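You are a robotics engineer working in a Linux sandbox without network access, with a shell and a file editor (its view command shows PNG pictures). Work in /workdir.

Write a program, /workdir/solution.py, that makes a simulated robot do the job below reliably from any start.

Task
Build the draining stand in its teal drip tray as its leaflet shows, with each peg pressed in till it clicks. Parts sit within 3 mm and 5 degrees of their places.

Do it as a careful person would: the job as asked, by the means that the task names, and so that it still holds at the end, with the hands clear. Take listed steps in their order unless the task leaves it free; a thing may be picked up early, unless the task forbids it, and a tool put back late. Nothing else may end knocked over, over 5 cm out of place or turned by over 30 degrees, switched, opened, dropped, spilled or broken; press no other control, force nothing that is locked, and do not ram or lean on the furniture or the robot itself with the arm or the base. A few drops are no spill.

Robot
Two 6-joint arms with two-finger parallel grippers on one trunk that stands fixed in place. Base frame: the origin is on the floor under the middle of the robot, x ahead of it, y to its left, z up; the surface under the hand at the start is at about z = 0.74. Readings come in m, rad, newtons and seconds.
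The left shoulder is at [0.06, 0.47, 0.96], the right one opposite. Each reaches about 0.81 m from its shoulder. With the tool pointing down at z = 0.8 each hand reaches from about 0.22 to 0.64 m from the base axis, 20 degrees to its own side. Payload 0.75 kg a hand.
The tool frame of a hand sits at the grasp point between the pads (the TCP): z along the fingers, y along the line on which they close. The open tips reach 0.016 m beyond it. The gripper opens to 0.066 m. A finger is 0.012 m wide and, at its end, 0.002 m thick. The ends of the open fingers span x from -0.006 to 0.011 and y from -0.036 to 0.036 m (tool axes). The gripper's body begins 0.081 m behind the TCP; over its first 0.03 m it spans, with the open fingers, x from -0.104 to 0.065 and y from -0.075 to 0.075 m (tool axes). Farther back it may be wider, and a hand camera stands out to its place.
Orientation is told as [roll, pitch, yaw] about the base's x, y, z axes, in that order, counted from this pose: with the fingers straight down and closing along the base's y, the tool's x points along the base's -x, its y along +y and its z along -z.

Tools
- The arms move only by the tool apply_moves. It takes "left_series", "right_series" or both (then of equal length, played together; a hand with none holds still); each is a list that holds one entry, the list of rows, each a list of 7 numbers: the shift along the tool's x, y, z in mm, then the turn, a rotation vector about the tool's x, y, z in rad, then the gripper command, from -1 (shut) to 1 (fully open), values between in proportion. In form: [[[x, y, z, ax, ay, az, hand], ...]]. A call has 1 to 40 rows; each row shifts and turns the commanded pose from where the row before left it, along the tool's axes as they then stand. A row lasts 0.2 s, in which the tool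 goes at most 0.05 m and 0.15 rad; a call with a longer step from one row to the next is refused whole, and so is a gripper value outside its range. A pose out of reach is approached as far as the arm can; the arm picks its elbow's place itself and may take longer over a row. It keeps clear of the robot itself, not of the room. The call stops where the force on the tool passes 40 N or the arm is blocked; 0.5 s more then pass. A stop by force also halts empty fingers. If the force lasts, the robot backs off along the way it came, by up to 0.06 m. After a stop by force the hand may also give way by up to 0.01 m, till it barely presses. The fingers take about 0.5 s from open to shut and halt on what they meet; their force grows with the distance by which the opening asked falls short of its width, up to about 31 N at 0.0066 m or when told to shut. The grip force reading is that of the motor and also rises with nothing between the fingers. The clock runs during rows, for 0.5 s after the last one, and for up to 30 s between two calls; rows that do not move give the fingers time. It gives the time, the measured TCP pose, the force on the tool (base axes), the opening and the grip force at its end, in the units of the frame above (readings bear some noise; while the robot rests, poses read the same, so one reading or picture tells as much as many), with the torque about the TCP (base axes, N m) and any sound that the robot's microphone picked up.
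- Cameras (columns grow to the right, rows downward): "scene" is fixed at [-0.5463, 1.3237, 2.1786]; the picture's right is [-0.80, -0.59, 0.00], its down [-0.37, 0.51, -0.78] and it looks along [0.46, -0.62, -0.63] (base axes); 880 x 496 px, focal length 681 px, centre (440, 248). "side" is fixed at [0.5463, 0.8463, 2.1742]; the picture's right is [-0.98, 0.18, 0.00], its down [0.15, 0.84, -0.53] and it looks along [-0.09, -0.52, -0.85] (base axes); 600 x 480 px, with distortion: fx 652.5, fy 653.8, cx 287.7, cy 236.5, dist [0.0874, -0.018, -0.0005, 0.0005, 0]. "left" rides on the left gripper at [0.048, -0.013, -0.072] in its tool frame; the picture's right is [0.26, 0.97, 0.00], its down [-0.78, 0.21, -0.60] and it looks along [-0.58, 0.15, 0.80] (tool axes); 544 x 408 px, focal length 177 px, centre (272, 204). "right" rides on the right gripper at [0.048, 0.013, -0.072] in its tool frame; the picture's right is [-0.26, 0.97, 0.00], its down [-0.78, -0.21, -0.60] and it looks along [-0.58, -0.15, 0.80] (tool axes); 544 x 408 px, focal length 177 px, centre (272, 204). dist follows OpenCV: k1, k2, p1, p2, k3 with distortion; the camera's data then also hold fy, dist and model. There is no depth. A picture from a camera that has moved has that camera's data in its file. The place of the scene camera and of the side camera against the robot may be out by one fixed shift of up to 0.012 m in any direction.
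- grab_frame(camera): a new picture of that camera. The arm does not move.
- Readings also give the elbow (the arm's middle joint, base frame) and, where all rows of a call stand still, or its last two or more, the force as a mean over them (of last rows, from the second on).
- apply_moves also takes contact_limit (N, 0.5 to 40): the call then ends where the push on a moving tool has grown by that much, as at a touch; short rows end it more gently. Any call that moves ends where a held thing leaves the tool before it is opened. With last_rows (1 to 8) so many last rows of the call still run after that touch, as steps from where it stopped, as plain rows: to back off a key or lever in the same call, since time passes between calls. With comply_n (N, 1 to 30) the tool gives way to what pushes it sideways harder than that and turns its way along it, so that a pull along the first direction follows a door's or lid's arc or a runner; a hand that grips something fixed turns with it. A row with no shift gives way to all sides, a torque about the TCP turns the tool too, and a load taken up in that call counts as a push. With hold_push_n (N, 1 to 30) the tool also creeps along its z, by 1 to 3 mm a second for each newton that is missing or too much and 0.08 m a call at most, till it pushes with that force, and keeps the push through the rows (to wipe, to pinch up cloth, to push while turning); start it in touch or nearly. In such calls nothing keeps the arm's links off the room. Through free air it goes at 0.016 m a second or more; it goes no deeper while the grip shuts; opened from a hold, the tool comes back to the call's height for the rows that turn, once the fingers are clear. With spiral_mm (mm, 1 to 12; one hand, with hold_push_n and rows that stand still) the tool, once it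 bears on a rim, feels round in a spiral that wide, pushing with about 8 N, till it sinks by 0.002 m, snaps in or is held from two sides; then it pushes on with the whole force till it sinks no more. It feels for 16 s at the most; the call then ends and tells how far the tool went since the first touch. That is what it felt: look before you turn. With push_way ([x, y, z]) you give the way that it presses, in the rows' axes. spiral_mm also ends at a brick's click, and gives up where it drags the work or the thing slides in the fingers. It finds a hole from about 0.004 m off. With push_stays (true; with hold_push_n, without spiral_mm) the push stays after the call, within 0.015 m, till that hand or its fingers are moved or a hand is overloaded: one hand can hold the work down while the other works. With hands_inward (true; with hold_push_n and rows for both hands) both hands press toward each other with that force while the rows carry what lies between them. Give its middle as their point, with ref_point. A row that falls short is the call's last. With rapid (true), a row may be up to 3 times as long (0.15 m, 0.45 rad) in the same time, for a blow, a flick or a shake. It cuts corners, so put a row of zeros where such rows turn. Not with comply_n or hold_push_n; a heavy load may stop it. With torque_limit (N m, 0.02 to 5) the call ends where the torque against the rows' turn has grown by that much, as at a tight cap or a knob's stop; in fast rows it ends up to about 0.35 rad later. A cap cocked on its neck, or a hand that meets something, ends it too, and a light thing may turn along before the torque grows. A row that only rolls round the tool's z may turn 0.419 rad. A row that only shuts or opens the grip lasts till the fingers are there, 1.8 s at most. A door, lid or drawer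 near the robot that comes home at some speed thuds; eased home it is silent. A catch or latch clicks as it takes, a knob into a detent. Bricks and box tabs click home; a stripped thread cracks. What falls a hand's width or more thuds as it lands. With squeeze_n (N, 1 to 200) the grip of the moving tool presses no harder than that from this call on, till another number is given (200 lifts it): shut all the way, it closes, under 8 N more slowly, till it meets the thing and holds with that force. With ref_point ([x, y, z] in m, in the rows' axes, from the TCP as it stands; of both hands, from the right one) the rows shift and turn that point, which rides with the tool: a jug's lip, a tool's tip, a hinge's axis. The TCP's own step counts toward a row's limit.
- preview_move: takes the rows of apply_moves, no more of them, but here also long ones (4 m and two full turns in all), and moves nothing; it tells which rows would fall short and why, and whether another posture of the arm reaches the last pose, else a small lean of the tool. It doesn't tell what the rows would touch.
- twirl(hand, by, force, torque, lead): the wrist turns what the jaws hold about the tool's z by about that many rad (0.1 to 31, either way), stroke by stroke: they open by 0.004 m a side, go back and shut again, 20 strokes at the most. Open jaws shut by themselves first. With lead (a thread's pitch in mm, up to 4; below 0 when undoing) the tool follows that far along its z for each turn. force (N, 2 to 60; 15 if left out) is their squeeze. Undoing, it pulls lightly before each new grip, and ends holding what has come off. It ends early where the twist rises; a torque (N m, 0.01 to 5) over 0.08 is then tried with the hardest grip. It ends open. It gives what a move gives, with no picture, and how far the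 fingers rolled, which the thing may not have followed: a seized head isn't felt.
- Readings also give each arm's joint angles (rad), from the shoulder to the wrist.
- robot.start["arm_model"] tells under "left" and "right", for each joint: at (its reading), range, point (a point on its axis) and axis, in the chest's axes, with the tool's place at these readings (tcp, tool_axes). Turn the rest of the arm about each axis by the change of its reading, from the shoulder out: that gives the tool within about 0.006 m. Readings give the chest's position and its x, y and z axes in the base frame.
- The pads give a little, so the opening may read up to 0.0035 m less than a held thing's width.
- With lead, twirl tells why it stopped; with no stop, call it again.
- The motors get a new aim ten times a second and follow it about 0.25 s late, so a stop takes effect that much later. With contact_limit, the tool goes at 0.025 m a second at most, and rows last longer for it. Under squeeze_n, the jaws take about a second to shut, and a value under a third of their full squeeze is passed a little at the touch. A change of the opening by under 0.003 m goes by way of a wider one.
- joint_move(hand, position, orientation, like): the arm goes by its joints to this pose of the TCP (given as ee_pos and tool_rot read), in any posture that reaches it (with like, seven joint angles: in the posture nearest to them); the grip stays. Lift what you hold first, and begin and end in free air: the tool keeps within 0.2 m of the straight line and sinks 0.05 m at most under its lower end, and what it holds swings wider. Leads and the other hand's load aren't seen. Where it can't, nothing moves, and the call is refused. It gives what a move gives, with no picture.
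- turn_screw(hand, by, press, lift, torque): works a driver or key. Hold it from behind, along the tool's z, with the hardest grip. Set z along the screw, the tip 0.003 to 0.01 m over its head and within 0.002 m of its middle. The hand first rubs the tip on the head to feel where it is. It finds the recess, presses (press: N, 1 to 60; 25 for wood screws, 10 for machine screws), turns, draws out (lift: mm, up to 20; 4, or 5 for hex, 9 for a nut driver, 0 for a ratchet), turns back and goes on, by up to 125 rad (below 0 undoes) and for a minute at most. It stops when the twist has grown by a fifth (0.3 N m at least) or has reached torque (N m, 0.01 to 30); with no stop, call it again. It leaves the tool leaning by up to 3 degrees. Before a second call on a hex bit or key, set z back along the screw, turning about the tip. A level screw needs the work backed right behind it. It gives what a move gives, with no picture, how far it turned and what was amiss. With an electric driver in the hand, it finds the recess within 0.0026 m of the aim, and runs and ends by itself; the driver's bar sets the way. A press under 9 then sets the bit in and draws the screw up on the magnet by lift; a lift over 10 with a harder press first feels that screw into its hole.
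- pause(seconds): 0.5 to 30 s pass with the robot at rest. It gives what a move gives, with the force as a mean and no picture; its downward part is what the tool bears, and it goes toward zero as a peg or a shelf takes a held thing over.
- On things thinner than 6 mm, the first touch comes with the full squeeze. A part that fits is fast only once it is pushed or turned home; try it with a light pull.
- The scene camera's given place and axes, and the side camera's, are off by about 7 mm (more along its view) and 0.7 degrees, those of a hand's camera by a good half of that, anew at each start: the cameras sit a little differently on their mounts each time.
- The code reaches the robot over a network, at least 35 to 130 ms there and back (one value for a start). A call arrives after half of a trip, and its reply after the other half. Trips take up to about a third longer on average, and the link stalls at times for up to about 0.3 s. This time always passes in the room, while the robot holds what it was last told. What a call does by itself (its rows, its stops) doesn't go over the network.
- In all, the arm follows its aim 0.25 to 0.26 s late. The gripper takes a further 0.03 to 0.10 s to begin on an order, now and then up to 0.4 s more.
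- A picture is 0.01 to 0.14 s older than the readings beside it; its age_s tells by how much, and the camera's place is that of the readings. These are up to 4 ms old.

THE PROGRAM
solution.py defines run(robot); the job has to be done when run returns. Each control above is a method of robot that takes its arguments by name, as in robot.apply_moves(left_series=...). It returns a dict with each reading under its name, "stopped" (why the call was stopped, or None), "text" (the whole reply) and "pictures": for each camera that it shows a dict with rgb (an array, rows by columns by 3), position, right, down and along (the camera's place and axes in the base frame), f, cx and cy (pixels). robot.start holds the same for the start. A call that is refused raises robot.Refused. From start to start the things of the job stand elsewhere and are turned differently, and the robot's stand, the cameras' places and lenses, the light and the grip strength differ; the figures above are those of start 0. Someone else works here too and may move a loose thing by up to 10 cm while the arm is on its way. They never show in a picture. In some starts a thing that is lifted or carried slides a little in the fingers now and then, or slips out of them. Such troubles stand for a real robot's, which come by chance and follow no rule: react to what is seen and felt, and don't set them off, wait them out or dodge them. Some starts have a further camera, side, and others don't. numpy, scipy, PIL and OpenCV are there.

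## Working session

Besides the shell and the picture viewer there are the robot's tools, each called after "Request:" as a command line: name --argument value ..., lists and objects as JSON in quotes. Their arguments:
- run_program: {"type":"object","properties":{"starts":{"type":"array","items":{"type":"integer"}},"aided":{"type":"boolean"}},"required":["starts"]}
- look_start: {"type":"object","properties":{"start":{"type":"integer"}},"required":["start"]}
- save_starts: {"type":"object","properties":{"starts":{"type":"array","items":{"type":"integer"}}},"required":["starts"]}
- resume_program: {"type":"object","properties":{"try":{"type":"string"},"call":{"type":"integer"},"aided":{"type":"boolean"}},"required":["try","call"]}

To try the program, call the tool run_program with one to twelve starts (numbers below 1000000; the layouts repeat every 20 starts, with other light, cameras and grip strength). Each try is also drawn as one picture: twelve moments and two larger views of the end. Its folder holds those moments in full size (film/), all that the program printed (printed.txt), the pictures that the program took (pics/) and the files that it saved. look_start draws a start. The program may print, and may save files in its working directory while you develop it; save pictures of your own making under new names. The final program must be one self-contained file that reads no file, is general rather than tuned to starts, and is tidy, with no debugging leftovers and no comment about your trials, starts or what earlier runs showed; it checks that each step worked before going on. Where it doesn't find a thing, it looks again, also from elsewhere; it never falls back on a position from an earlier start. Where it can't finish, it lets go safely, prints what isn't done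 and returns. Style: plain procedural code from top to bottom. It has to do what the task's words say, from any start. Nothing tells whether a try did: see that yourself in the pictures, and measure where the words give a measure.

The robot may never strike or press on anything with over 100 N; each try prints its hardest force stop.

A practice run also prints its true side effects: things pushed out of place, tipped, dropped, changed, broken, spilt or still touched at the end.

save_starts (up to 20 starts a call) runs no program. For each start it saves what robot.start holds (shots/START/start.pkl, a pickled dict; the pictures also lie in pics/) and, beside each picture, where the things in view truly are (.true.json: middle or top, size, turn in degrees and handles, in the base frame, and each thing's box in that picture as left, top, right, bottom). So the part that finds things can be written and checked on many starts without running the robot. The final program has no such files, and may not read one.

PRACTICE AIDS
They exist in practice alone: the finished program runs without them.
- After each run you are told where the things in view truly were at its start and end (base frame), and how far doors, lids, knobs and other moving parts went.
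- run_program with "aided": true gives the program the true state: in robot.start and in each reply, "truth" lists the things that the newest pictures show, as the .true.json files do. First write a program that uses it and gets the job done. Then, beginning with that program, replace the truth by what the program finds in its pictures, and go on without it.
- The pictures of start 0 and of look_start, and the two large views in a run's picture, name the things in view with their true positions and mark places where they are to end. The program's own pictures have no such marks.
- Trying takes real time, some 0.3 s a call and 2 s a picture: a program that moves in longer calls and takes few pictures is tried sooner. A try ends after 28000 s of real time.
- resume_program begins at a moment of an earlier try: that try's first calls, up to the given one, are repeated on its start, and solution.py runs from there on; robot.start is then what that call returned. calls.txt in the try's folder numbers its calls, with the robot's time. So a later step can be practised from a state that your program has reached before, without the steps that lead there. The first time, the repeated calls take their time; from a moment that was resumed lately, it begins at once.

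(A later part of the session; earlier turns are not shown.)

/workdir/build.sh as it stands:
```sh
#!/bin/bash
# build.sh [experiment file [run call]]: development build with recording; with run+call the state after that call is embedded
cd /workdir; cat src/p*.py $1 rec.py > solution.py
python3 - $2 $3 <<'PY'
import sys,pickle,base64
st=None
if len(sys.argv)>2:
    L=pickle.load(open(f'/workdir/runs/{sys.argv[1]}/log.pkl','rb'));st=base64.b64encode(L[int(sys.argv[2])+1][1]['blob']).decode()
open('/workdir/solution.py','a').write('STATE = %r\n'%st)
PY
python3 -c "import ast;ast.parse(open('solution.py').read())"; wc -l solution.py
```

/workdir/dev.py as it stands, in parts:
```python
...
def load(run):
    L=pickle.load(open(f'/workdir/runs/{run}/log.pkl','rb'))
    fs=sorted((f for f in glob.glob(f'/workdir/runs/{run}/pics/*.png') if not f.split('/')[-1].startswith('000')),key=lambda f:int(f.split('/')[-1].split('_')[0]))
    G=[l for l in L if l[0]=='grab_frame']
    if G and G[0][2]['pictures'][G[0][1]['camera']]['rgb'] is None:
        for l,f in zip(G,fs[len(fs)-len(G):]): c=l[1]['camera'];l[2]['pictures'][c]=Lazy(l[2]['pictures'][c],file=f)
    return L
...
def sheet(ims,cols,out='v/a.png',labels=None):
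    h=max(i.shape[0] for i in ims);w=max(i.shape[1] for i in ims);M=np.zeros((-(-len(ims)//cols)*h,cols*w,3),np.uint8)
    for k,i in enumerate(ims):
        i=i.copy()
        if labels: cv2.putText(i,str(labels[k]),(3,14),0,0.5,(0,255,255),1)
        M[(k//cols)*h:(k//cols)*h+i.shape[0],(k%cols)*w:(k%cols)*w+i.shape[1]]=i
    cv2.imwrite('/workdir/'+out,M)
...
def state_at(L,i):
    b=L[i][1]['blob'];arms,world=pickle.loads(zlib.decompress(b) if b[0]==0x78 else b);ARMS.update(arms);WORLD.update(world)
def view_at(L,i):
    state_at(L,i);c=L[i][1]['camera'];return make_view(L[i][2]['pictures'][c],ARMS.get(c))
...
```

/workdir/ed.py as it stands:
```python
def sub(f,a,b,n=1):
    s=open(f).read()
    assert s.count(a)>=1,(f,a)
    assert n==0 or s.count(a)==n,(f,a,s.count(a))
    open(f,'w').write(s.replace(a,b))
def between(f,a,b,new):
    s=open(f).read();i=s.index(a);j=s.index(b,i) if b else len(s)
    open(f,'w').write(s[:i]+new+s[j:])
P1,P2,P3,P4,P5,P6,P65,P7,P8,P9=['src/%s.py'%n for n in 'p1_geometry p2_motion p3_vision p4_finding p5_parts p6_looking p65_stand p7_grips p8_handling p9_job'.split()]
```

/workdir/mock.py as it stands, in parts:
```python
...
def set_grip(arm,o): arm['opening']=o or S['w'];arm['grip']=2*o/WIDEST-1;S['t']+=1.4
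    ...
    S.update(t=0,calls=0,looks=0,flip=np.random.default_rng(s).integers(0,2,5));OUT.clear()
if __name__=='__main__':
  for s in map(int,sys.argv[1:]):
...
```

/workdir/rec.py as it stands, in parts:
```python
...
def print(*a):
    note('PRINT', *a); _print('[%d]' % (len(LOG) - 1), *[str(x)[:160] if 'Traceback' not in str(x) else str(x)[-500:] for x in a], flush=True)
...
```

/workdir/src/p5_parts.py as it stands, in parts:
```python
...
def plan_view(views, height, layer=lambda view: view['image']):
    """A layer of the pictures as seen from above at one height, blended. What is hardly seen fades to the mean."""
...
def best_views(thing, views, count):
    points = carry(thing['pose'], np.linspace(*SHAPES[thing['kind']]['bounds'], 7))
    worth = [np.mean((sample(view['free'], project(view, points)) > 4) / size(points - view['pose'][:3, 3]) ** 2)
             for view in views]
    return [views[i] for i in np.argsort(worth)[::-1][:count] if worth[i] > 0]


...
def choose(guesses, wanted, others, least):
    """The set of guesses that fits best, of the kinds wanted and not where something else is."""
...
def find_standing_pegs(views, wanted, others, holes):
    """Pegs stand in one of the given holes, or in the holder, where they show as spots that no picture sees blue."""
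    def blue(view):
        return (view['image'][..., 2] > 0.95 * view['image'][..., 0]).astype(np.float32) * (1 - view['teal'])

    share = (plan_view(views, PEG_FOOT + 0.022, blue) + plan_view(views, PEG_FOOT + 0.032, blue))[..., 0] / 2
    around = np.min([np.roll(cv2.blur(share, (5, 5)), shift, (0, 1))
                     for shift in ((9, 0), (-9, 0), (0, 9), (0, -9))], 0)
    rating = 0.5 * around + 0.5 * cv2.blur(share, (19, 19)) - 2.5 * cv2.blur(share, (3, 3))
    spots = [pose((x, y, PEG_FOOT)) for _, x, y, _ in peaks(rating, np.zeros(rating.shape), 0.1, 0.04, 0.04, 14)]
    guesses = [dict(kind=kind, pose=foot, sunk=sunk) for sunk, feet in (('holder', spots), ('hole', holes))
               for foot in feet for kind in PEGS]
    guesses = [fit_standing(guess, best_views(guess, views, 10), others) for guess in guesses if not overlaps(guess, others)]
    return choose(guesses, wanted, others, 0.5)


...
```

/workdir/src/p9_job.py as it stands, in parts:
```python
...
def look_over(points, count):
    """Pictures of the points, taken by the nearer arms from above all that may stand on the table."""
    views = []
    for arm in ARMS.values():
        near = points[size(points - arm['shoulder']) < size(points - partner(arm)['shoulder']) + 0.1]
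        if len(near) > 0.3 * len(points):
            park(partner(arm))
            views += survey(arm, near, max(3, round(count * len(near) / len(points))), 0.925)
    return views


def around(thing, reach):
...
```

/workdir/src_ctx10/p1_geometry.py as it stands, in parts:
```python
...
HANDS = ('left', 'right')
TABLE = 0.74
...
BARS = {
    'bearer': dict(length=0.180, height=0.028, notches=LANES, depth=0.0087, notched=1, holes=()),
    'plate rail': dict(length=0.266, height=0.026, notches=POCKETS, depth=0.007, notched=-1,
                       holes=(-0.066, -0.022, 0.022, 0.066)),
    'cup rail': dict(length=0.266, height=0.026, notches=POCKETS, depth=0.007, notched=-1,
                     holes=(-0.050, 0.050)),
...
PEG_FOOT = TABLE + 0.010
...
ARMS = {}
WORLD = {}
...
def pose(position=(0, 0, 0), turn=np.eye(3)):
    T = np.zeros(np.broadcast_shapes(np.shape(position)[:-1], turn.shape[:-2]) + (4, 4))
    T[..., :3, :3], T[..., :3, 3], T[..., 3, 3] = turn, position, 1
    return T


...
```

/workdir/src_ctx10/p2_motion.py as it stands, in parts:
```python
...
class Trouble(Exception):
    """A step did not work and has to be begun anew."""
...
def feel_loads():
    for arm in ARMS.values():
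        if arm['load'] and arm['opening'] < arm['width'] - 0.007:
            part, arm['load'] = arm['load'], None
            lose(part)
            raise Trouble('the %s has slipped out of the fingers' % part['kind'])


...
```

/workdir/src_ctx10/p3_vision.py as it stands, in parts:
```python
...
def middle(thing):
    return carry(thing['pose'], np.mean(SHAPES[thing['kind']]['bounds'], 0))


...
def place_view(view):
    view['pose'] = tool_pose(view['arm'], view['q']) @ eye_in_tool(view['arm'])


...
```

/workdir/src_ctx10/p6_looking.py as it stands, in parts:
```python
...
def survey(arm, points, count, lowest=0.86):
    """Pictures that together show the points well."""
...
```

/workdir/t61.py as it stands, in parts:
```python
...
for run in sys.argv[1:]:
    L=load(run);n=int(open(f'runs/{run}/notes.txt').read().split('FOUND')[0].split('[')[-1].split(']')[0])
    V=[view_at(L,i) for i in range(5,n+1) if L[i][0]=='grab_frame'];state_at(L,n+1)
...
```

```bash
cd /workdir && python3 - <<'E'
from ed import *
sub(P5,"    return choose(guesses, wanted, others, 0.5)","    return choose([guess for guess in guesses if guess['marks'] > 70], wanted, others, 0.55)")
sub(P9,"""            views += survey(arm, near, max(3, round(count * len(near) / len(points))), 0.925)
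""","""            views += survey(arm, near, max(3, round(count * len(near) / len(points))), 0.925)
    if not views:
        raise Trouble('no hand can get a view')
""")
E
cat > exp_drop.py <<'E'


# ---- development only: the fingers open by themselves while bars are carried
_play, _pick, DROPS = play, pick, dict(picks=0)
def pick(*plan):
    if 'dice' not in DROPS:
        DROPS['dice'] = np.random.default_rng(int(abs(WORLD['robot'].start['left_ee_pos'][0] * 1e4 + WORLD['robot'].start['right_ee_pos'][1] * 1e6)))
        DROPS['when'] = list(DROPS['dice'].choice(7, 3, replace=False))
    DROPS['left'] = int(DROPS['dice'].choice([1, 2, 2, 2, 3])) if DROPS['picks'] in DROPS['when'] and plan[0]['kind'] in BARS else -1
    DROPS['picks'] += 1
    _pick(*plan)
def play(arm, aims):
    if arm['load'] and DROPS.get('left', -1) > 0:
        DROPS['left'] -= 1
        if DROPS['left'] == 0:
            _play(arm, aims[:max(1, int(len(aims) * DROPS['dice'].uniform(0.5, 1.0)))])
            print('DROP', arm['load']['kind'], arm['hand'], middle(arm['load']) * 1000)
            set_grip(arm, arm['width'] + 0.012)
            set_grip(arm, 0)
            arm['aim'] = arm['q'].copy()
            feel_loads()
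    _play(arm, aims)
E
sed -i 's/^CAP, MAXSET = .*/CAP, MAXSET = 2700, 16/' rec.py; ./build.sh exp_drop.py && python3 -c "import solution" && python3 mock.py 3 | tail -3 | cut -c1-300
```

```text
2201 solution.py
The stand is built, and every peg has clicked.
3 sim 1208 calls 382 looks 155 cpu 26 | b L 1.6 0(0.9) | b L 3.1 >1(2.2) 1(0.6) | p L 2.5 >2(1.8) 2(0.1) | p L 2.9 >3(1.9) 3(0.2) | c L 1.6 4(0.6) | l8 R 0.3 5(0.1) P | l9 R 0.4 6(0.2) | s0 R 0.2 7(0.1) P | s1 R 0.3 8(0.1) | s2 R 0.3 9(0.2) P | s3 R 0.4 10(0.2) | s4 R 0.1 11(0.0) P | s5 R 0.2 12(0.1
```

Request:
run_program --starts '[141,142,144,147,148,149,150,151,152,154,157,158]' --aided true

```text
start 141: the program ran to its end; ended at 862 s after 333 calls; force stops 0; side effects: none; picture: runs/045_start141/film.png
truly, at the start (base frame, m): drip tray middle [0.399, -0.001, 0.747], turned 93.0 degrees; cross bearer middle [0.435, 0.245, 0.762], turned 4.0 degrees; cross bearer middle [0.554, -0.019, 0.754], turned 86.0 degrees; plate rail middle [0.463, 0.456, 0.75], turned 14.0 degrees; plate rail middle [0.431, 0.295, 0.761], turned 4.0 degrees; cup rail middle [0.428, 0.345, 0.761], turned 4.0 degrees; short peg middle [0.318, -0.262, 0.793], turned -106.0 degrees; short peg middle [0.305, -0.306, 0.793], turned -106.0 degrees; short peg middle [0.364, -0.275, 0.793], turned -106.0 degrees; short peg middle [0.351, -0.32, 0.793], turned -106.0 degrees; short peg middle [0.41, -0.289, 0.793], turned -106.0 degrees; short peg middle [0.397, -0.333, 0.793], turned -106.0 degrees; short peg middle [0.456, -0.302, 0.793], turned -106.0 degrees; short peg middle [0.444, -0.346, 0.793], turned -106.0 degrees; long peg middle [0.502, -0.316, 0.818], turned -106.0 degrees; long peg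 middle [0.49, -0.36, 0.818], turned -106.0 degrees
truly, at the end (base frame, m): drip tray middle [0.4, 0.0, 0.747], turned 93.0 degrees; cross bearer middle [0.394, 0.105, 0.759], turned 2.0 degrees; cross bearer middle [0.406, -0.104, 0.759], turned 3.0 degrees; plate rail middle [0.4, 0.001, 0.77], turned 93.0 degrees; plate rail middle [0.338, -0.002, 0.77], turned 93.0 degrees; cup rail middle [0.514, 0.055, 0.76], turned 94.0 degrees; short peg middle [0.318, -0.262, 0.793], turned -106.0 degrees; short peg middle [0.305, -0.306, 0.793], turned -106.0 degrees; short peg middle [0.364, -0.275, 0.793], turned -106.0 degrees; short peg middle [0.351, -0.32, 0.793], turned -106.0 degrees; short peg middle [0.41, -0.289, 0.793], turned -106.0 degrees; short peg middle [0.397, -0.333, 0.793], turned -106.0 degrees; short peg middle [0.456, -0.302, 0.793], turned -106.0 degrees; short peg middle [0.444, -0.346, 0.793], turned -106.0 degrees; long peg middle [0.502, -0.316, 0.818], turned -106.0 degrees; long peg middle [0.49, -0.36, 0.818], turned -106.0 degrees
[274] DROP cup rail left [568.6 212.  883.1]
[276] Setback: the cup rail has slipped out of the fingers
[302] DROP cup rail left [530.2 171.5 922.9]
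[304] Setback: the cup rail has slipped out of the fingers
[319] Setback: no hand can bring a cup rail to its place
[320] Setback: no hand can bring a cup rail to its place
[321] Setback: no hand can bring a cup rail to its place
[322] Setback: no hand can bring a cup rail to its place
[323] Setback: no hand can bring a cup rail to its place
[324] Setback: no hand can bring a cup rail to its place
[325] Setback: no hand can bring a cup rail to its place
[326] Setback: no hand can bring a cup rail to its place
[327] Setback: no hand can bring a cup rail to its place
[328] Setback: no hand can bring a cup rail to its place
[329] Setback: no hand can bring a cup rail to its place
[330] Setback: no hand can bring a cup rail to its place
[331] Setback: no hand can bring a cup rail to its place
[332] Not done: cup rail, long peg, long peg, short peg, short peg, short peg, short peg, short peg, short peg, short peg, short peg
[334] sim 862 cpu 165 wall 1677 calls 335 pictures 120

start 142: the program ran to its end; ended at 632 s after 235 calls; force stops 0; side effects: none; picture: runs/045_start142/film.png
truly, at the start (base frame, m): drip tray middle [0.475, -0.016, 0.747], turned -84.0 degrees; cross bearer middle [0.314, 0.073, 0.754], turned -96.0 degrees; cross bearer middle [0.455, 0.214, 0.762], turned -3.0 degrees; plate rail middle [0.505, 0.442, 0.759], turned -169.0 degrees; plate rail middle [0.46, 0.314, 0.761], turned -3.0 degrees; cup rail middle [0.462, 0.363, 0.761], turned -3.0 degrees; short peg middle [0.35, -0.279, 0.793], turned -82.0 degrees; short peg middle [0.357, -0.324, 0.793], turned -82.0 degrees; short peg middle [0.398, -0.272, 0.793], turned -82.0 degrees; short peg middle [0.405, -0.317, 0.793], turned -82.0 degrees; short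 peg middle [0.445, -0.265, 0.793], turned -82.0 degrees; short peg middle [0.452, -0.31, 0.793], turned -82.0 degrees; short peg middle [0.493, -0.258, 0.793], turned -82.0 degrees; short peg middle [0.5, -0.303, 0.793], turned -82.0 degrees; long peg middle [0.54, -0.251, 0.818], turned -82.0 degrees; long peg middle [0.547, -0.296, 0.818], turned -82.0 degrees
truly, at the end (base frame, m): drip tray middle [0.475, -0.016, 0.747], turned -84.0 degrees; cross bearer middle [0.463, 0.089, 0.759], turned 6.0 degrees; cross bearer middle [0.481, 0.164, 0.754], turned 6.0 degrees; plate rail middle [0.505, 0.442, 0.759], turned -169.0 degrees; plate rail middle [0.46, 0.314, 0.761], turned -3.0 degrees; cup rail middle [0.462, 0.363, 0.761], turned -3.0 degrees; short peg middle [0.35, -0.279, 0.793], turned -82.0 degrees; short peg middle [0.357, -0.324, 0.793], turned -82.0 degrees; short peg middle [0.398, -0.272, 0.793], turned -82.0 degrees; short peg middle [0.405, -0.317, 0.793], turned -82.0 degrees; short peg middle [0.445, -0.265, 0.793], turned -82.0 degrees; short peg middle [0.452, -0.31, 0.793], turned -82.0 degrees; short peg middle [0.493, -0.258, 0.793], turned -82.0 degrees; short peg middle [0.5, -0.303, 0.793], turned -82.0 degrees; long peg middle [0.54, -0.251, 0.818], turned -82.0 degrees; long peg middle [0.547, -0.296, 0.818], turned -82.0 degrees
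[96] DROP bearer left [454.5 217.1 798.6]
[98] Setback: the bearer has slipped out of the fingers
[116] Setback: the bearer is not where it was
[144] DROP bearer left [486.5 135.9 809.4]
[146] Setback: the bearer has slipped out of the fingers
[209] Setback: no hand can bring a bearer to its place
[211] Setback: no hand can bring a bearer to its place
[213] Setback: no hand can bring a bearer to its place
[215] Setback: no hand can bring a bearer to its place
[217] Setback: no hand can bring a bearer to its place
[219] Setback: no hand can bring a bearer to its place
[221] Setback: no hand can bring a bearer to its place
[223] Setback: no hand can bring a bearer to its place
[225] Setback: no hand can bring a bearer to its place
[227] Setback: no hand can bring a bearer to its place
[229] Setback: no hand can bring a bearer to its place
[231] Setback: no hand can bring a bearer to its place
[233] Setback: no hand can bring a bearer to its place
[235] Setback: no hand can bring a bearer to its place
[235] CAPPED [1, 2, 3, 4, 5, 6, 7, 8, 9, 10, 11, 12, 13, 14]
[236] sim 632 cpu 172 wall 1294 calls 237 pictures 89

start 144: the program ran to its end; ended at 1982 s after 818 calls; force stops 0; side effects: none; picture: runs/045_start144/film.png
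truly, at the start (base frame, m): drip tray middle [0.499, -0.094, 0.747], turned -86.0 degrees; cross bearer middle [0.46, 0.155, 0.762], turned 0.0 degrees; cross bearer middle [0.308, -0.07, 0.754], turned -76.0 degrees; plate rail middle [0.439, 0.4, 0.757], turned 46.0 degrees; plate rail middle [0.46, 0.205, 0.761], turned 0.0 degrees; cup rail middle [0.46, 0.255, 0.761], turned 0.0 degrees; short peg middle [0.358, -0.329, 0.793], turned -98.0 degrees; short peg middle [0.352, -0.375, 0.793], turned -98.0 degrees; short peg middle [0.406, -0.335, 0.793], turned -98.0 degrees; short peg middle [0.399, -0.381, 0.793], turned -98.0 degrees; short peg middle [0.453, -0.342, 0.793], turned -98.0 degrees; short peg middle [0.447, -0.387, 0.793], turned -98.0 degrees; short peg middle [0.501, -0.348, 0.793], turned -98.0 degrees; short peg middle [0.495, -0.394, 0.793], turned -98.0 degrees; long peg middle [0.548, -0.355, 0.818], turned -98.0 degrees; long peg middle [0.542, -0.4, 0.818], turned -98.0 degrees
truly, at the end (base frame, m): drip tray middle [0.5, -0.092, 0.747], turned -86.0 degrees; cross bearer middle [0.493, 0.013, 0.759], turned -176.0 degrees; cross bearer middle [0.507, -0.197, 0.759], turned 4.0 degrees; plate rail middle [0.438, -0.096, 0.77], turned 94.0 degrees; plate rail middle [0.5, -0.092, 0.77], turned -86.0 degrees; cup rail middle [0.562, -0.087, 0.77], turned -86.0 degrees; short peg middle [0.495, -0.026, 0.814], turned 19.0 degrees; short peg middle [0.498, -0.07, 0.814], turned 18.0 degrees; short peg middle [0.501, -0.114, 0.814], turned -1.0 degrees; short peg middle [0.504, -0.158, 0.815], turned 15.0 degrees; short peg middle [0.442, -0.162, 0.815], turned -30.0 degrees; short peg middle [0.439, -0.118, 0.814], turned -45.0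 degrees; short peg middle [0.435, -0.074, 0.815], turned -47.0 degrees; short peg middle [0.432, -0.03, 0.815], turned -38.0 degrees; long peg middle [0.559, -0.037, 0.84], turned -23.0 degrees; long peg middle [0.565, -0.137, 0.839], turned -21.0 degrees
[101] DROP bearer right [306.9 -69.6 788.5]
[103] Setback: the bearer has slipped out of the fingers
[135] DROP bearer right [ 421.3 -111.2  849.3]
[137] Setback: the bearer has slipped out of the fingers
[207] DROP bearer left [488.6  61.  810.9]
[209] Setback: the bearer has slipped out of the fingers
[817] The stand is built, and every peg has clicked.
[819] sim 1982 cpu 284 wall 3712 calls 820 pictures 248

start 147: the program ran to its end; ended at 1967 s after 796 calls; force stops 0; side effects: none; picture: runs/045_start147/film.png
truly, at the start (base frame, m): drip tray middle [0.46, -0.077, 0.747], turned 75.0 degrees; cross bearer middle [0.443, 0.211, 0.762], turned -6.0 degrees; cross bearer middle [0.392, 0.159, 0.762], turned 7.0 degrees; plate rail middle [0.409, 0.462, 0.753], turned 8.0 degrees; plate rail middle [0.449, 0.26, 0.761], turned -6.0 degrees; cup rail middle [0.454, 0.31, 0.761], turned -6.0 degrees; short peg middle [0.363, -0.319, 0.793], turned -96.0 degrees; short peg middle [0.358, -0.365, 0.793], turned -96.0 degrees; short peg middle [0.411, -0.324, 0.793], turned -96.0 degrees; short peg middle [0.406, -0.37, 0.793], turned -96.0 degrees; short peg middle [0.459, -0.329, 0.793], turned -96.0 degrees; short peg middle [0.454, -0.375, 0.793], turned -96.0 degrees; short peg middle [0.506, -0.334, 0.793], turned -96.0 degrees; short peg middle [0.501, -0.38, 0.793], turned -96.0 degrees; long peg middle [0.554, -0.339, 0.818], turned -96.0 degrees; long peg middle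 [0.549, -0.385, 0.818], turned -96.0 degrees
truly, at the end (base frame, m): drip tray middle [0.46, -0.076, 0.747], turned 75.0 degrees; cross bearer middle [0.433, -0.177, 0.759], turned -15.0 degrees; cross bearer middle [0.487, 0.026, 0.759], turned -15.0 degrees; plate rail middle [0.4, -0.06, 0.77], turned 75.0 degrees; plate rail middle [0.46, -0.076, 0.77], turned 75.0 degrees; cup rail middle [0.52, -0.092, 0.77], turned 75.0 degrees; short peg middle [0.443, -0.14, 0.816], turned -32.0 degrees; short peg middle [0.454, -0.097, 0.815], turned -50.0 degrees; short peg middle [0.465, -0.055, 0.814], turned 10.0 degrees; short peg middle [0.476, -0.012, 0.814], turned 35.0 degrees; short peg middle [0.383, -0.124, 0.814], turned -35.0 degrees; short peg middle [0.394, -0.082, 0.814], turned -65.0 degrees; short peg middle [0.405, -0.04, 0.815], turned -125.0 degrees; short peg middle [0.415, 0.002, 0.815], turned -109.0 degrees; long peg middle [0.507, -0.14, 0.84], turned -41.0 degrees; long peg middle [0.532, -0.043, 0.84], turned -122.0 degrees
[140] REPLY ['stopped in row 12 (left hand): the held thing left the tool; the commanded pose is now the measured one']
[140] Setback: the left arm was stopped: stopped in row 12 (left hand): the held thing left the tool; the commanded pose is now the measured one
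[140] Setback: the bearer has slipped out of the fingers
[168] DROP bearer left [383.7  16.2 939.8]
[170] Setback: the bearer has slipped out of the fingers
[203] DROP bearer left [368.3 -78.  913.3]
[205] Setback: the bearer has slipped out of the fingers
[327] DROP plate rail left [430.5 164.6 913. ]
[329] Setback: the plate rail has slipped out of the fingers
[795] The stand is built, and every peg has clicked.
[797] sim 1967 cpu 298 wall 3484 calls 798 pictures 251

start 148: the program ran to its end; ended at 2543 s after 997 calls; force stops 0; side effects: none; picture: runs/045_start148/film.png
truly, at the start (base frame, m): drip tray middle [0.438, -0.063, 0.747], turned -174.0 degrees; cross bearer middle [0.533, 0.196, 0.762], turned -175.0 degrees; cross bearer middle [0.481, 0.126, 0.762], turned -1.0 degrees; plate rail middle [0.486, 0.326, 0.761], turned -1.0 degrees; plate rail middle [0.471, 0.469, 0.753], turned -151.0 degrees; cup rail middle [0.493, 0.266, 0.761], turned -176.0 degrees; short peg middle [0.358, -0.353, 0.793], turned -83.0 degrees; short peg middle [0.364, -0.399, 0.793], turned -83.0 degrees; short peg middle [0.406, -0.347, 0.793], turned -83.0 degrees; short peg middle [0.412, -0.393, 0.793], turned -83.0 degrees; short peg middle [0.454, -0.341, 0.793], turned -83.0 degrees; short peg middle [0.459, -0.387, 0.793], turned -83.0 degrees; short peg middle [0.501, -0.335, 0.793], turned -83.0 degrees; short peg middle [0.507, -0.381, 0.793], turned -83.0 degrees; long peg middle [0.549, -0.329, 0.818], turned -83.0 degrees; long peg middle [0.555, -0.375, 0.818], turned -83.0 degrees
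truly, at the end (base frame, m): drip tray middle [0.441, -0.063, 0.747], turned -174.0 degrees; cross bearer middle [0.545, -0.052, 0.759], turned 96.0 degrees; cross bearer middle [0.336, -0.075, 0.759], turned -84.0 degrees; plate rail middle [0.44, -0.064, 0.77], turned -174.0 degrees; plate rail middle [0.447, -0.126, 0.77], turned -174.0 degrees; cup rail middle [0.434, -0.002, 0.77], turned -174.0 degrees; short peg middle [0.506, -0.057, 0.815], turned 56.0 degrees; short peg middle [0.462, -0.061, 0.815], turned 35.0 degrees; short peg middle [0.418, -0.066, 0.815], turned 32.0 degrees; short peg middle [0.374, -0.071, 0.815], turned 47.0 degrees; short peg middle [0.512, -0.119, 0.815], turned 31.0 degrees; short peg middle [0.468, -0.124, 0.815], turned 32.0 degrees; short peg middle [0.425, -0.128, 0.815], turned 32.0 degrees; short peg middle [0.38, -0.132, 0.815], turned 152.0 degrees; long peg middle [0.483, 0.003, 0.84], turned 11.0 degrees; long peg middle [0.384, -0.008, 0.84], turned 26.0 degrees
[272] DROP plate rail left [348.5  17.2 959. ]
[273] REPLY ['heard: thud']
[274] Setback: the plate rail has slipped out of the fingers
[306] DROP plate rail right [ 450.4 -119.9  823.6]
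[308] Setback: the plate rail has slipped out of the fingers
[330] Setback: the plate rail is not found
[369] Setback: the plate rail is not found
[391] Setback: the plate rail is not found
[413] Setback: the plate rail is not found
[460] Setback: the fingers did not get round the plate rail
[465] Setback: the plate rail is not where it was
[996] The stand is built, and every peg has clicked.
[998] sim 2543 cpu 392 wall 4237 calls 999 pictures 320

start 149: the program ran to its end; ended at 2159 s after 855 calls; force stops 0; side effects: none; picture: runs/045_start149/film.png
truly, at the start (base frame, m): drip tray middle [0.464, -0.05, 0.747], turned 171.0 degrees; cross bearer middle [0.49, 0.186, 0.762], turned 167.0 degrees; cross bearer middle [0.441, 0.108, 0.75], turned 4.0 degrees; plate rail middle [0.542, 0.435, 0.753], turned 160.0 degrees; plate rail middle [0.534, 0.256, 0.761], turned -6.0 degrees; cup rail middle [0.46, 0.305, 0.761], turned 0.0 degrees; short peg middle [0.362, -0.356, 0.793], turned -86.0 degrees; short peg middle [0.365, -0.402, 0.793], turned -86.0 degrees; short peg middle [0.41, -0.353, 0.793], turned -86.0 degrees; short peg middle [0.413, -0.398, 0.793], turned -86.0 degrees; short peg middle [0.458, -0.349, 0.793], turned -86.0 degrees; short peg middle [0.461, -0.395, 0.793], turned -86.0 degrees; short peg middle [0.506, -0.346, 0.793], turned -86.0 degrees; short peg middle [0.509, -0.392, 0.793], turned -86.0 degrees; long peg middle [0.554, -0.343, 0.818], turned -86.0 degrees; long peg middle [0.556, -0.389, 0.818], turned -86.0 degrees
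truly, at the end (base frame, m): drip tray middle [0.462, -0.049, 0.747], turned 171.0 degrees; cross bearer middle [0.359, -0.033, 0.759], turned 81.0 degrees; cross bearer middle [0.566, -0.067, 0.759], turned -99.0 degrees; plate rail middle [0.452, -0.112, 0.77], turned -9.0 degrees; plate rail middle [0.462, -0.051, 0.77], turned 171.0 degrees; cup rail middle [0.472, 0.011, 0.77], turned 171.0 degrees; short peg middle [0.527, -0.061, 0.815], turned 42.0 degrees; short peg middle [0.484, -0.054, 0.814], turned 39.0 degrees; short peg middle [0.44, -0.047, 0.815], turned 15.0 degrees; short peg middle [0.397, -0.04, 0.814], turned 39.0 degrees; short peg middle [0.387, -0.101, 0.814], turned 46.0 degrees; short peg middle [0.43, -0.108, 0.815], turned 88.0 degrees; short peg middle [0.474, -0.114, 0.815], turned 66.0 degrees; short peg middle [0.517, -0.122, 0.814], turned 66.0 degrees; long peg middle [0.522, 0.002, 0.839], turned 16.0 degrees; long peg middle [0.423, 0.019, 0.839], turned 30.0 degrees
[158] DROP bearer right [562.3 -69.  807. ]
[160] Setback: the bearer has slipped out of the fingers
[198] DROP bearer right [565.8 -64.7 777.1]
[200] Setback: the bearer has slipped out of the fingers
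[232] DROP bearer right [565.3 -66.2 799.1]
[234] Setback: the bearer has slipped out of the fingers
[854] The stand is built, and every peg has clicked.
[856] sim 2159 cpu 260 wall 3765 calls 857 pictures 259

start 150: the program ran to its end; ended at 2700 s after 1033 calls; force stops 0; side effects: drain peg6 is still touched; picture: runs/045_start150/film.png
truly, at the start (base frame, m): drip tray middle [0.465, -0.086, 0.747], turned -87.0 degrees; cross bearer middle [0.483, 0.186, 0.762], turned 7.0 degrees; cross bearer middle [0.449, 0.102, 0.75], turned 175.0 degrees; plate rail middle [0.522, 0.451, 0.753], turned 176.0 degrees; plate rail middle [0.452, 0.241, 0.761], turned -2.0 degrees; cup rail middle [0.453, 0.291, 0.761], turned -2.0 degrees; short peg middle [0.356, -0.34, 0.793], turned -85.0 degrees; short peg middle [0.36, -0.386, 0.793], turned -85.0 degrees; short peg middle [0.404, -0.335, 0.793], turned -85.0 degrees; short peg middle [0.408, -0.381, 0.793], turned -85.0 degrees; short peg middle [0.452, -0.331, 0.793], turned -85.0 degrees; short peg middle [0.456, -0.377, 0.793], turned -85.0 degrees; short peg middle [0.499, -0.326, 0.793], turned -85.0 degrees; short peg middle [0.504, -0.372, 0.793], turned -85.0 degrees; long peg middle [0.547, -0.322, 0.818], turned -85.0 degrees; long peg middle [0.552, -0.367, 0.818], turned -85.0 degrees
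truly, at the end (base frame, m): drip tray middle [0.466, -0.086, 0.747], turned -87.0 degrees; cross bearer middle [0.462, 0.02, 0.759], turned 3.0 degrees; cross bearer middle [0.472, -0.19, 0.759], turned -177.0 degrees; plate rail middle [0.405, -0.089, 0.77], turned -87.0 degrees; plate rail middle [0.467, -0.086, 0.77], turned 93.0 degrees; cup rail middle [0.53, -0.082, 0.77], turned 93.0 degrees; short peg middle [0.356, -0.34, 0.793], turned -85.0 degrees; short peg middle [0.36, -0.386, 0.793], turned -85.0 degrees; short peg middle [0.404, -0.335, 0.793], turned -85.0 degrees; short peg middle [0.408, -0.381, 0.793], turned -85.0 degrees; short peg middle [0.452, -0.331, 0.793], turned -85.0 degrees; short peg middle [0.456, -0.377, 0.793], turned -85.0 degrees; short peg middle [0.525, -0.035, 0.851], turned 36.0 degrees; short peg middle [0.504, -0.372, 0.793], turned -85.0 degrees; long peg middle [0.547, -0.322, 0.818], turned -85.0 degrees; long peg middle [0.552, -0.367, 0.818], turned -85.0 degrees
[202] Setback: the short peg is not found
[254] DROP bearer left [457.   23.4 806.5]
[256] Setback: the bearer has slipped out of the fingers
[362] Setback: the bearer is not seated
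[409] DROP plate rail left [428.4  27.6 871.1]
[411] Setback: the plate rail has slipped out of the fingers
[431] Setback: the plate rail is not found
[470] Setback: the plate rail is not found
[560] DROP plate rail right [456.1 -78.7 822.9]
[562] Setback: the plate rail has slipped out of the fingers
[1033] CAPPED [5, 6, 7, 8, 9, 10, 11, 12, 13, 14]
[1034] sim 2700 cpu 638 wall 4514 calls 1035 pictures 351

start 151: the program ran to its end; ended at 1920 s after 811 calls; force stops 0; side effects: none; picture: runs/045_start151/film.png
truly, at the start (base frame, m): drip tray middle [0.334, 0.005, 0.747], turned -91.0 degrees; cross bearer middle [0.404, 0.257, 0.762], turned 0.0 degrees; cross bearer middle [0.404, 0.207, 0.762], turned 0.0 degrees; plate rail middle [0.451, 0.385, 0.761], turned -5.0 degrees; plate rail middle [0.565, 0.492, 0.753], turned 3.0 degrees; cup rail middle [0.567, 0.052, 0.753], turned 91.0 degrees; short peg middle [0.306, -0.295, 0.793], turned -70.0 degrees; short peg middle [0.322, -0.339, 0.793], turned -70.0 degrees; short peg middle [0.351, -0.279, 0.793], turned -70.0 degrees; short peg middle [0.367, -0.322, 0.793], turned -70.0 degrees; short peg middle [0.397, -0.262, 0.793], turned -70.0 degrees; short peg middle [0.412, -0.306, 0.793], turned -70.0 degrees; short peg middle [0.442, -0.246, 0.793], turned -70.0 degrees; short peg middle [0.457, -0.289, 0.793], turned -70.0 degrees; long peg middle [0.487, -0.23, 0.818], turned -70.0 degrees; long peg middle [0.503, -0.273, 0.818], turned -70.0 degrees
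truly, at the end (base frame, m): drip tray middle [0.334, 0.004, 0.747], turned -90.0 degrees; cross bearer middle [0.333, -0.102, 0.759], turned 180.0 degrees; cross bearer middle [0.334, 0.108, 0.759], turned 0.0 degrees; plate rail middle [0.272, 0.003, 0.77], turned -90.0 degrees; plate rail middle [0.334, 0.003, 0.77], turned -90.0 degrees; cup rail middle [0.396, 0.002, 0.77], turned 90.0 degrees; short peg middle [0.334, 0.069, 0.814], turned 33.0 degrees; short peg middle [0.334, 0.024, 0.815], turned 34.0 degrees; short peg middle [0.333, -0.019, 0.815], turned 13.0 degrees; short peg middle [0.333, -0.064, 0.815], turned 13.0 degrees; short peg middle [0.272, 0.068, 0.815], turned 25.0 degrees; short peg middle [0.272, 0.024, 0.815], turned 12.0 degrees; short peg middle [0.272, -0.019, 0.814], turned 13.0 degrees; short peg middle [0.271, -0.064, 0.814], turned 33.0 degrees; long peg middle [0.396, -0.048, 0.839], turned -21.0 degrees; long peg middle [0.396, 0.052, 0.84], turned 9.0 degrees
[148] DROP bearer right [431.2 -48.  938. ]
[150] Setback: the bearer has slipped out of the fingers
[234] DROP plate rail left [273.9   1.1 792.7]
[236] Setback: the plate rail has slipped out of the fingers
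[355] DROP cup rail left [399.4  -0.7 822.8]
[357] Setback: the cup rail has slipped out of the fingers
[810] The stand is built, and every peg has clicked.
[812] sim 1920 cpu 293 wall 3528 calls 813 pictures 245

start 152: the program ran to its end; ended at 2100 s after 889 calls; force stops 0; side effects: none; picture: runs/045_start152/film.png
truly, at the start (base frame, m): drip tray middle [0.535, -0.038, 0.747], turned -74.0 degrees; cross bearer middle [0.347, 0.156, 0.754], turned -83.0 degrees; cross bearer middle [0.537, 0.176, 0.762], turned 0.0 degrees; plate rail middle [0.536, 0.376, 0.761], turned 0.0 degrees; plate rail middle [0.537, 0.276, 0.761], turned 0.0 degrees; cup rail middle [0.525, 0.337, 0.761], turned 0.0 degrees; short peg middle [0.401, -0.288, 0.793], turned -85.0 degrees; short peg middle [0.405, -0.334, 0.793], turned -85.0 degrees; short peg middle [0.449, -0.284, 0.793], turned -85.0 degrees; short peg middle [0.453, -0.33, 0.793], turned -85.0 degrees; short peg middle [0.497, -0.28, 0.793], turned -85.0 degrees; short peg middle [0.5, -0.326, 0.793], turned -85.0 degrees; short peg middle [0.544, -0.276, 0.793], turned -85.0 degrees; short peg middle [0.548, -0.322, 0.793], turned -85.0 degrees; long peg middle [0.592, -0.272, 0.818], turned -85.0 degrees; long peg middle [0.596, -0.318, 0.818], turned -85.0 degrees
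truly, at the end (base frame, m): drip tray middle [0.534, -0.039, 0.747], turned -73.0 degrees; cross bearer middle [0.563, -0.14, 0.759], turned 16.0 degrees; cross bearer middle [0.504, 0.062, 0.759], turned -164.0 degrees; plate rail middle [0.534, -0.039, 0.77], turned -74.0 degrees; plate rail middle [0.474, -0.056, 0.77], turned -74.0 degrees; cup rail middle [0.594, -0.022, 0.77], turned -74.0 degrees; short peg middle [0.515, 0.024, 0.815], turned 13.0 degrees; short peg middle [0.528, -0.018, 0.815], turned -8.0 degrees; short peg middle [0.54, -0.06, 0.814], turned 11.0 degrees; short peg middle [0.552, -0.103, 0.815], turned 13.0 degrees; short peg middle [0.455, 0.007, 0.814], turned 13.0 degrees; short peg middle [0.467, -0.035, 0.814], turned 26.0 degrees; short peg middle [0.479, -0.078, 0.815], turned 4.0 degrees; short peg middle [0.491, -0.12, 0.815], turned -18.0 degrees; long peg middle [0.579, 0.026, 0.84], turned 24.0 degrees; long peg middle [0.608, -0.07, 0.839], turned -38.0 degrees
[101] DROP bearer left [510.5  87.5 806.4]
[103] Setback: the bearer has slipped out of the fingers
[184] DROP bearer left [398.9  77.4 992.6]
[185] REPLY ['heard: thud']
[186] Setback: the bearer has slipped out of the fingers
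[273] DROP plate rail left [475.3 -52.5 820.8]
[275] Setback: the plate rail has slipped out of the fingers
[516] Setback: the way is beyond the right arm
[888] The stand is built, and every peg has clicked.
[890] sim 2100 cpu 267 wall 3882 calls 891 pictures 273

start 154: the program ran to its end; ended at 1218 s after 515 calls; force stops 1, the hardest at 47 N; side effects: drain bearer1 is still touched; picture: runs/045_start154/film.png
truly, at the start (base frame, m): drip tray middle [0.445, -0.094, 0.747], turned 6.0 degrees; cross bearer middle [0.462, 0.199, 0.762], turned 4.0 degrees; cross bearer middle [0.383, 0.1, 0.759], turned 21.0 degrees; plate rail middle [0.461, 0.426, 0.758], turned -40.0 degrees; plate rail middle [0.458, 0.249, 0.761], turned 4.0 degrees; cup rail middle [0.455, 0.299, 0.761], turned 4.0 degrees; short peg middle [0.358, -0.315, 0.793], turned -91.0 degrees; short peg middle [0.358, -0.361, 0.793], turned -91.0 degrees; short peg middle [0.406, -0.316, 0.793], turned -91.0 degrees; short peg middle [0.406, -0.362, 0.793], turned -91.0 degrees; short peg middle [0.454, -0.317, 0.793], turned -91.0 degrees; short peg middle [0.454, -0.363, 0.793], turned -91.0 degrees; short peg middle [0.502, -0.317, 0.793], turned -91.0 degrees; short peg middle [0.502, -0.363, 0.793], turned -91.0 degrees; long peg middle [0.55, -0.318, 0.818], turned -91.0 degrees; long peg middle [0.55, -0.364, 0.818], turned -91.0 degrees
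truly, at the end (base frame, m): drip tray middle [0.444, -0.091, 0.747], turned 5.0 degrees; cross bearer middle [0.404, -0.03, 0.76], turned 155.0 degrees; cross bearer middle [0.362, 0.064, 0.971], turned -121.0 degrees; plate rail middle [0.461, 0.426, 0.758], turned -40.0 degrees; plate rail middle [0.458, 0.249, 0.761], turned 4.0 degrees; cup rail middle [0.455, 0.299, 0.761], turned 4.0 degrees; short peg middle [0.358, -0.315, 0.793], turned -91.0 degrees; short peg middle [0.358, -0.361, 0.793], turned -91.0 degrees; short peg middle [0.406, -0.316, 0.793], turned -91.0 degrees; short peg middle [0.406, -0.362, 0.793], turned -91.0 degrees; short peg middle [0.454, -0.317, 0.793], turned -91.0 degrees; short peg middle [0.454, -0.363, 0.793], turned -91.0 degrees; short peg middle [0.502, -0.317, 0.793], turned -91.0 degrees; short peg middle [0.502, -0.363, 0.793], turned -91.0 degrees; long peg middle [0.55, -0.318, 0.818], turned -91.0 degrees; long peg middle [0.55, -0.364, 0.818], turned -91.0 degrees
ar: 1, the hardest at 47 N']
[469] REPLY ['stops so far: 1, the hardest at 47 N']
[471] REPLY ['stops so far: 1, the hardest at 47 N']
[472] REPLY ['stops so far: 1, the hardest at 47 N']
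[473] REPLY ['stops so far: 1, the hardest at 47 N']
[474] REPLY ['stops so far: 1, the hardest at 47 N']
[475] REPLY ['stops so far: 1, the hardest at 47 N']
[476] REPLY ['stops so far: 1, the hardest at 47 N']
[477] REPLY ['stops so far: 1, the hardest at 47 N']
[479] REPLY ['stops so far: 1, the hardest at 47 N']
[480] REPLY ['stops so far: 1, the hardest at 47 N']
[482] REPLY ['stops so far: 1, the hardest at 47 N']
[483] REPLY ['stops so far: 1, the hardest at 47 N']
[484] REPLY ['stops so far: 1, the hardest at 47 N']
[485] REPLY ['stops so far: 1, the hardest at 47 N']
[486] REPLY ['stops so far: 1, the hardest at 47 N']
[488] REPLY ['stops so far: 1, the hardest at 47 N']
[489] REPLY ['stops so far: 1, the hardest at 47 N']
[491] REPLY ['stops so far: 1, the hardest at 47 N']
[493] REPLY ['stops so far: 1, the hardest at 47 N']
[495] REPLY ['stops so far: 1, the hardest at 47 N']
[496] REPLY ['stops so far: 1, the hardest at 47 N']
[497] REPLY ['stops so far: 1, the hardest at 47 N']
[498] REPLY ['stops so far: 1, the hardest at 47 N']
[500] REPLY ['stops so far: 1, the hardest at 47 N']
[501] REPLY ['stops so far: 1, the hardest at 47 N']
[503] REPLY ['stops so far: 1, the hardest at 47 N']
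[504] REPLY ['stops so far: 1, the hardest at 47 N']
[505] REPLY ['stops so far: 1, the hardest at 47 N']
[506] REPLY ['stops so far: 1, the hardest at 47 N']
[508] REPLY ['stops so far: 1, the hardest at 47 N']
[508] Setback: the bearer does not go into its place
[509] REPLY ['stops so far: 1, the hardest at 47 N']
[510] REPLY ['stops so far: 1, the hardest at 47 N']
[511] REPLY ['stops so far: 1, the hardest at 47 N']
[513] REPLY ['stops so far: 1, the hardest at 47 N']
[514] REPLY ['stops so far: 1, the hardest at 47 N']
[515] ^^^^^^^^^^^^^^^^^^^^^^^^^^^^^^^^^^
  File "solution.py", line 831, in measure_edges
    edges, sorts = edge_marks(thing, view, others)
                   ~~~~~~~~~~^^^^^^^^^^^^^^^^^^^^^
  File "solution.py", line 780, in edge_marks
    keep = (sample(view['free'], pixels) > 4) & (size(points - eye) < 0.6)
            ~~~~~~^^^^^^^^^^^^^^^^^^^^^^
  File "solution.py", line 760, in sample
    grid = grid.reshape(len(grid), -1, 2)
ValueError: cannot reshape array of size 0 into shape (0,newaxis,2)

[516] sim 1218 cpu 205 wall 2408 calls 517 pictures 189

start 157: the program ran to its end; ended at 1837 s after 762 calls; force stops 0; side effects: none; picture: runs/045_start157/film.png
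truly, at the start (base frame, m): drip tray middle [0.498, -0.108, 0.747], turned -97.0 degrees; cross bearer middle [0.313, 0.024, 0.754], turned 99.0 degrees; cross bearer middle [0.51, 0.144, 0.762], turned -168.0 degrees; plate rail middle [0.51, 0.379, 0.761], turned 23.0 degrees; plate rail middle [0.468, 0.256, 0.761], turned 13.0 degrees; cup rail middle [0.456, 0.305, 0.761], turned 13.0 degrees; short peg middle [0.355, -0.352, 0.793], turned -86.0 degrees; short peg middle [0.359, -0.397, 0.793], turned -86.0 degrees; short peg middle [0.403, -0.348, 0.793], turned -86.0 degrees; short peg middle [0.407, -0.394, 0.793], turned -86.0 degrees; short peg middle [0.451, -0.344, 0.793], turned -86.0 degrees; short peg middle [0.454, -0.39, 0.793], turned -86.0 degrees; short peg middle [0.499, -0.34, 0.793], turned -86.0 degrees; short peg middle [0.502, -0.386, 0.793], turned -86.0 degrees; long peg middle [0.547, -0.337, 0.818], turned -86.0 degrees; long peg middle [0.55, -0.383, 0.818], turned -86.0 degrees
truly, at the end (base frame, m): drip tray middle [0.497, -0.108, 0.747], turned -98.0 degrees; cross bearer middle [0.483, -0.213, 0.759], turned -8.0 degrees; cross bearer middle [0.511, -0.005, 0.759], turned 173.0 degrees; plate rail middle [0.496, -0.109, 0.77], turned 82.0 degrees; plate rail middle [0.435, -0.101, 0.77], turned -98.0 degrees; cup rail middle [0.558, -0.117, 0.77], turned 82.0 degrees; short peg middle [0.488, -0.174, 0.814], turned -18.0 degrees; short peg middle [0.493, -0.13, 0.814], turned -33.0 degrees; short peg middle [0.499, -0.087, 0.814], turned -38.0 degrees; short peg middle [0.505, -0.043, 0.815], turned 41.0 degrees; short peg middle [0.443, -0.036, 0.814], turned 2.0 degrees; short peg middle [0.438, -0.08, 0.815],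 turned 0.0 degrees; short peg middle [0.431, -0.123, 0.815], turned 1.0 degrees; short peg middle [0.426, -0.166, 0.814], turned 7.0 degrees; long peg middle [0.551, -0.166, 0.839], turned -13.0 degrees; long peg middle [0.565, -0.067, 0.839], turned 2.0 degrees
[226] DROP plate rail left [459.6 357.6 832.4]
[228] Setback: the plate rail has slipped out of the fingers
[255] DROP plate rail left [460.6 357.7 850.9]
[257] Setback: the plate rail has slipped out of the fingers
[334] DROP cup rail left [341.6 107.1 902.3]
[336] Setback: the cup rail has slipped out of the fingers
[761] The stand is built, and every peg has clicked.
[763] sim 1837 cpu 237 wall 3292 calls 764 pictures 230

start 158: the program ran to its end; ended at 1985 s after 801 calls; force stops 0; side effects: none; picture: runs/045_start158/film.png
truly, at the start (base frame, m): drip tray middle [0.458, -0.026, 0.747], turned 29.0 degrees; cross bearer middle [0.455, 0.238, 0.762], turned -2.0 degrees; cross bearer middle [0.453, 0.188, 0.762], turned -2.0 degrees; plate rail middle [0.461, 0.388, 0.761], turned -2.0 degrees; plate rail middle [0.457, 0.288, 0.761], turned -2.0 degrees; cup rail middle [0.509, 0.488, 0.753], turned -12.0 degrees; short peg middle [0.36, -0.288, 0.793], turned -85.0 degrees; short peg middle [0.364, -0.333, 0.793], turned -85.0 degrees; short peg middle [0.407, -0.283, 0.793], turned -85.0 degrees; short peg middle [0.412, -0.329, 0.793], turned -85.0 degrees; short peg middle [0.455, -0.279, 0.793], turned -85.0 degrees; short peg middle [0.459, -0.325, 0.793], turned -85.0 degrees; short peg middle [0.503, -0.274, 0.793], turned -85.0 degrees; short peg middle [0.507, -0.32, 0.793], turned -85.0 degrees; long peg middle [0.551, -0.27, 0.818], turned -85.0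 degrees; long peg middle [0.555, -0.316, 0.818], turned -85.0 degrees
truly, at the end (base frame, m): drip tray middle [0.459, -0.026, 0.747], turned 28.0 degrees; cross bearer middle [0.551, 0.024, 0.759], turned 118.0 degrees; cross bearer middle [0.366, -0.076, 0.759], turned -62.0 degrees; plate rail middle [0.459, -0.027, 0.77], turned 28.0 degrees; plate rail middle [0.487, -0.081, 0.77], turned 28.0 degrees; cup rail middle [0.43, 0.029, 0.77], turned -151.0 degrees; short peg middle [0.401, -0.058, 0.815], turned 58.0 degrees; short peg middle [0.439, -0.037, 0.815], turned 94.0 degrees; short peg middle [0.478, -0.016, 0.814], turned 27.0 degrees; short peg middle [0.517, 0.005, 0.815], turned 49.0 degrees; short peg middle [0.429, -0.113, 0.815], turned 68.0 degrees; short peg middle [0.468, -0.091, 0.814], turned -37.0 degrees; short peg middle [0.507, -0.07, 0.814], turned -21.0 degrees; short peg middle [0.545, -0.05, 0.814], turned -22.0 degrees; long peg middle [0.474, 0.052, 0.839], turned 22.0 degrees; long peg middle [0.386, 0.004, 0.84], turned 34.0 degrees
[99] DROP bearer left [389.9 -32.7 807.9]
[101] Setback: the bearer has slipped out of the fingers
[171] REPLY ['stopped in row 12 (left hand): the held thing left the tool; the commanded pose is now the measured one']
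[171] Setback: the left arm was stopped: stopped in row 12 (left hand): the held thing left the tool; the commanded pose is now the measured one
[171] Setback: the bearer has slipped out of the fingers
[301] DROP plate rail left [427.4 118.5 875.5]
[303] Setback: the plate rail has slipped out of the fingers
[337] DROP plate rail left [431.9 111.7 852.4]
[339] Setback: the plate rail has slipped out of the fingers
[800] The stand is built, and every peg has clicked.
[802] sim 1984 cpu 290 wall 3495 calls 803 pictures 251
```

```bash
cd /workdir
awk -F'[][]' '$2<=260' runs/045_start150/notes.txt | grep -v "rod\|press \|supports\|\] stand\|\] part\|\] load" | cut -c1-200
```

```text
[55] calibration 0 [1.  0.7 1.  0.8 1.2 0.8 0.9 1.1 0.8 0.4 1.2 0.9 1.4 1.2 0.7 1.3 0.9 0.4 1.  0.5 1.  0.8] [[  0.   -0.7   1.5   3.9  -0.3   2.3   4.3  -5.8  24.1  40.4  34.2   3.8  -6.4  -0.4  -7.1
 [ -0.    0.7   1.2   1.2   1.7   0.1   1.9  -4.8  23.8  -9.5 -70.2   4.7  -3.3   4.8   0.7  -4.9  -4.3]] [464.3 -81.1] -86.91
[88] FOUND bearer [479.6 190.2 762.1] met 0.92 merit 0.89 up [-0.  0. 10.]
[88] FOUND bearer [446.8 106.2 750.7] met 0.85 merit 0.83 up [  0.  -10.   -0.1]
[88] FOUND cup rail [449.2 295.2 762.1] met 0.95 merit 0.92 up [-0.   0.1 10. ]
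[88] FOUND plate rail [516.5 456.  753.6] met 0.94 merit 0.91 up [ 0.  -0.1 10. ]
[88] FOUND plate rail [447.8 244.7 761.9] met 0.89 merit 0.87 up [-0.  -0.2 10. ]
[125] FOUND long peg [ 548.8 -316.4  817.8] met 0.86 merit 0.83 up [-0.  0. 10.]
[125] FOUND long peg [ 500.8 -321.8  768.1] met 0.8 merit 0.76 up [ 0.1 -0.1 10. ]
[125] FOUND short peg [ 453.2 -326.3  792.8] met 0.89 merit 0.86 up [ 0. -0. 10.]
[125] FOUND short peg [ 410.2 -377.   793. ] met 0.87 merit 0.84 up [ 0. -0. 10.]
[125] FOUND short peg [ 405.4 -331.3  792.8] met 0.87 merit 0.84 up [ 0. -0. 10.]
[125] FOUND short peg [ 457.9 -372.1  793.1] met 0.85 merit 0.82 up [ 0.   0.1 10. ]
[125] FOUND short peg [ 357.6 -336.3  792.9] met 0.82 merit 0.79 up [-0.  -0.1 10. ]
[125] FOUND short peg [ 362.4 -382.1  793. ] met 0.79 merit 0.77 up [-0. -0. 10.]
[163] FOUND short peg [ 505.5 -367.4  792.8] met 0.89 merit 0.87 up [ 0.1  0.  10. ]
[202] PRINT Setback: the short peg is not found
[242] FOUND short peg [ 553.6 -362.4  799.5] met 0.74 merit 0.71 up [ 0.  0. 10.]
[242] PLAN bearer None left cost 1.59 handovers 0
[250] miss [-0.1  0.3 -0.1 -7.3 -2.1 -2.9]
[251] closed 19.9 of 20.0
[253] BRING 0 left cost 1.18 direct
[254] PRINT DROP bearer left [457.   23.4 806.5]
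[256] PRINT Setback: the bearer has slipped out of the fingers
```

```bash
cd /workdir && cat > t62.py <<'E'
from dev import *
import dev
dev.note=lambda *a:0
def first_views(run):
    L=load(run);n=int(open(f'runs/{run}/notes.txt').read().split('FOUND')[0].split('[')[-1].split(']')[0])
    V=[view_at(L,i) for i in range(5,n+1) if L[i][0]=='grab_frame' and L[i][1]['camera'] in HANDS];state_at(L,n+1)
    for v in V: v['arm']=ARMS[v['arm']['hand']];place_view(v)
    return V
if __name__=='__main__':
    ims=[]
    for run in sys.argv[1:]:
        V=first_views(run)
        def blue(view): return (view['image'][..., 2] > 0.95 * view['image'][..., 0]).astype(np.float32) * (1 - view['teal'])
        share = (plan_view(V, PEG_FOOT + 0.022, blue) + plan_view(V, PEG_FOOT + 0.032, blue))[..., 0] / 2
        pv=plan_view(V,PEG_FOOT+0.02)
        best=best_views(dict(kind='holder',pose=pose((0.45,-0.35,TABLE))),V,2)
        ims+=[np.clip(best[0]['image']*200,0,255).astype(np.uint8)[::-1,::-1,::-1].copy(),cv2.resize(np.vstack([np.clip(pv[40:190,60:300]*200,0,255).astype(np.uint8)[...,::-1],np.repeat((share[40:190,60:300,None]*255).astype(np.uint8),3,2)]),None,fx=1.36,fy=1.36)]
    sheet(ims,2)
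E
python3 t62.py 045_start150 045_start149
```

```text
(no output)
```

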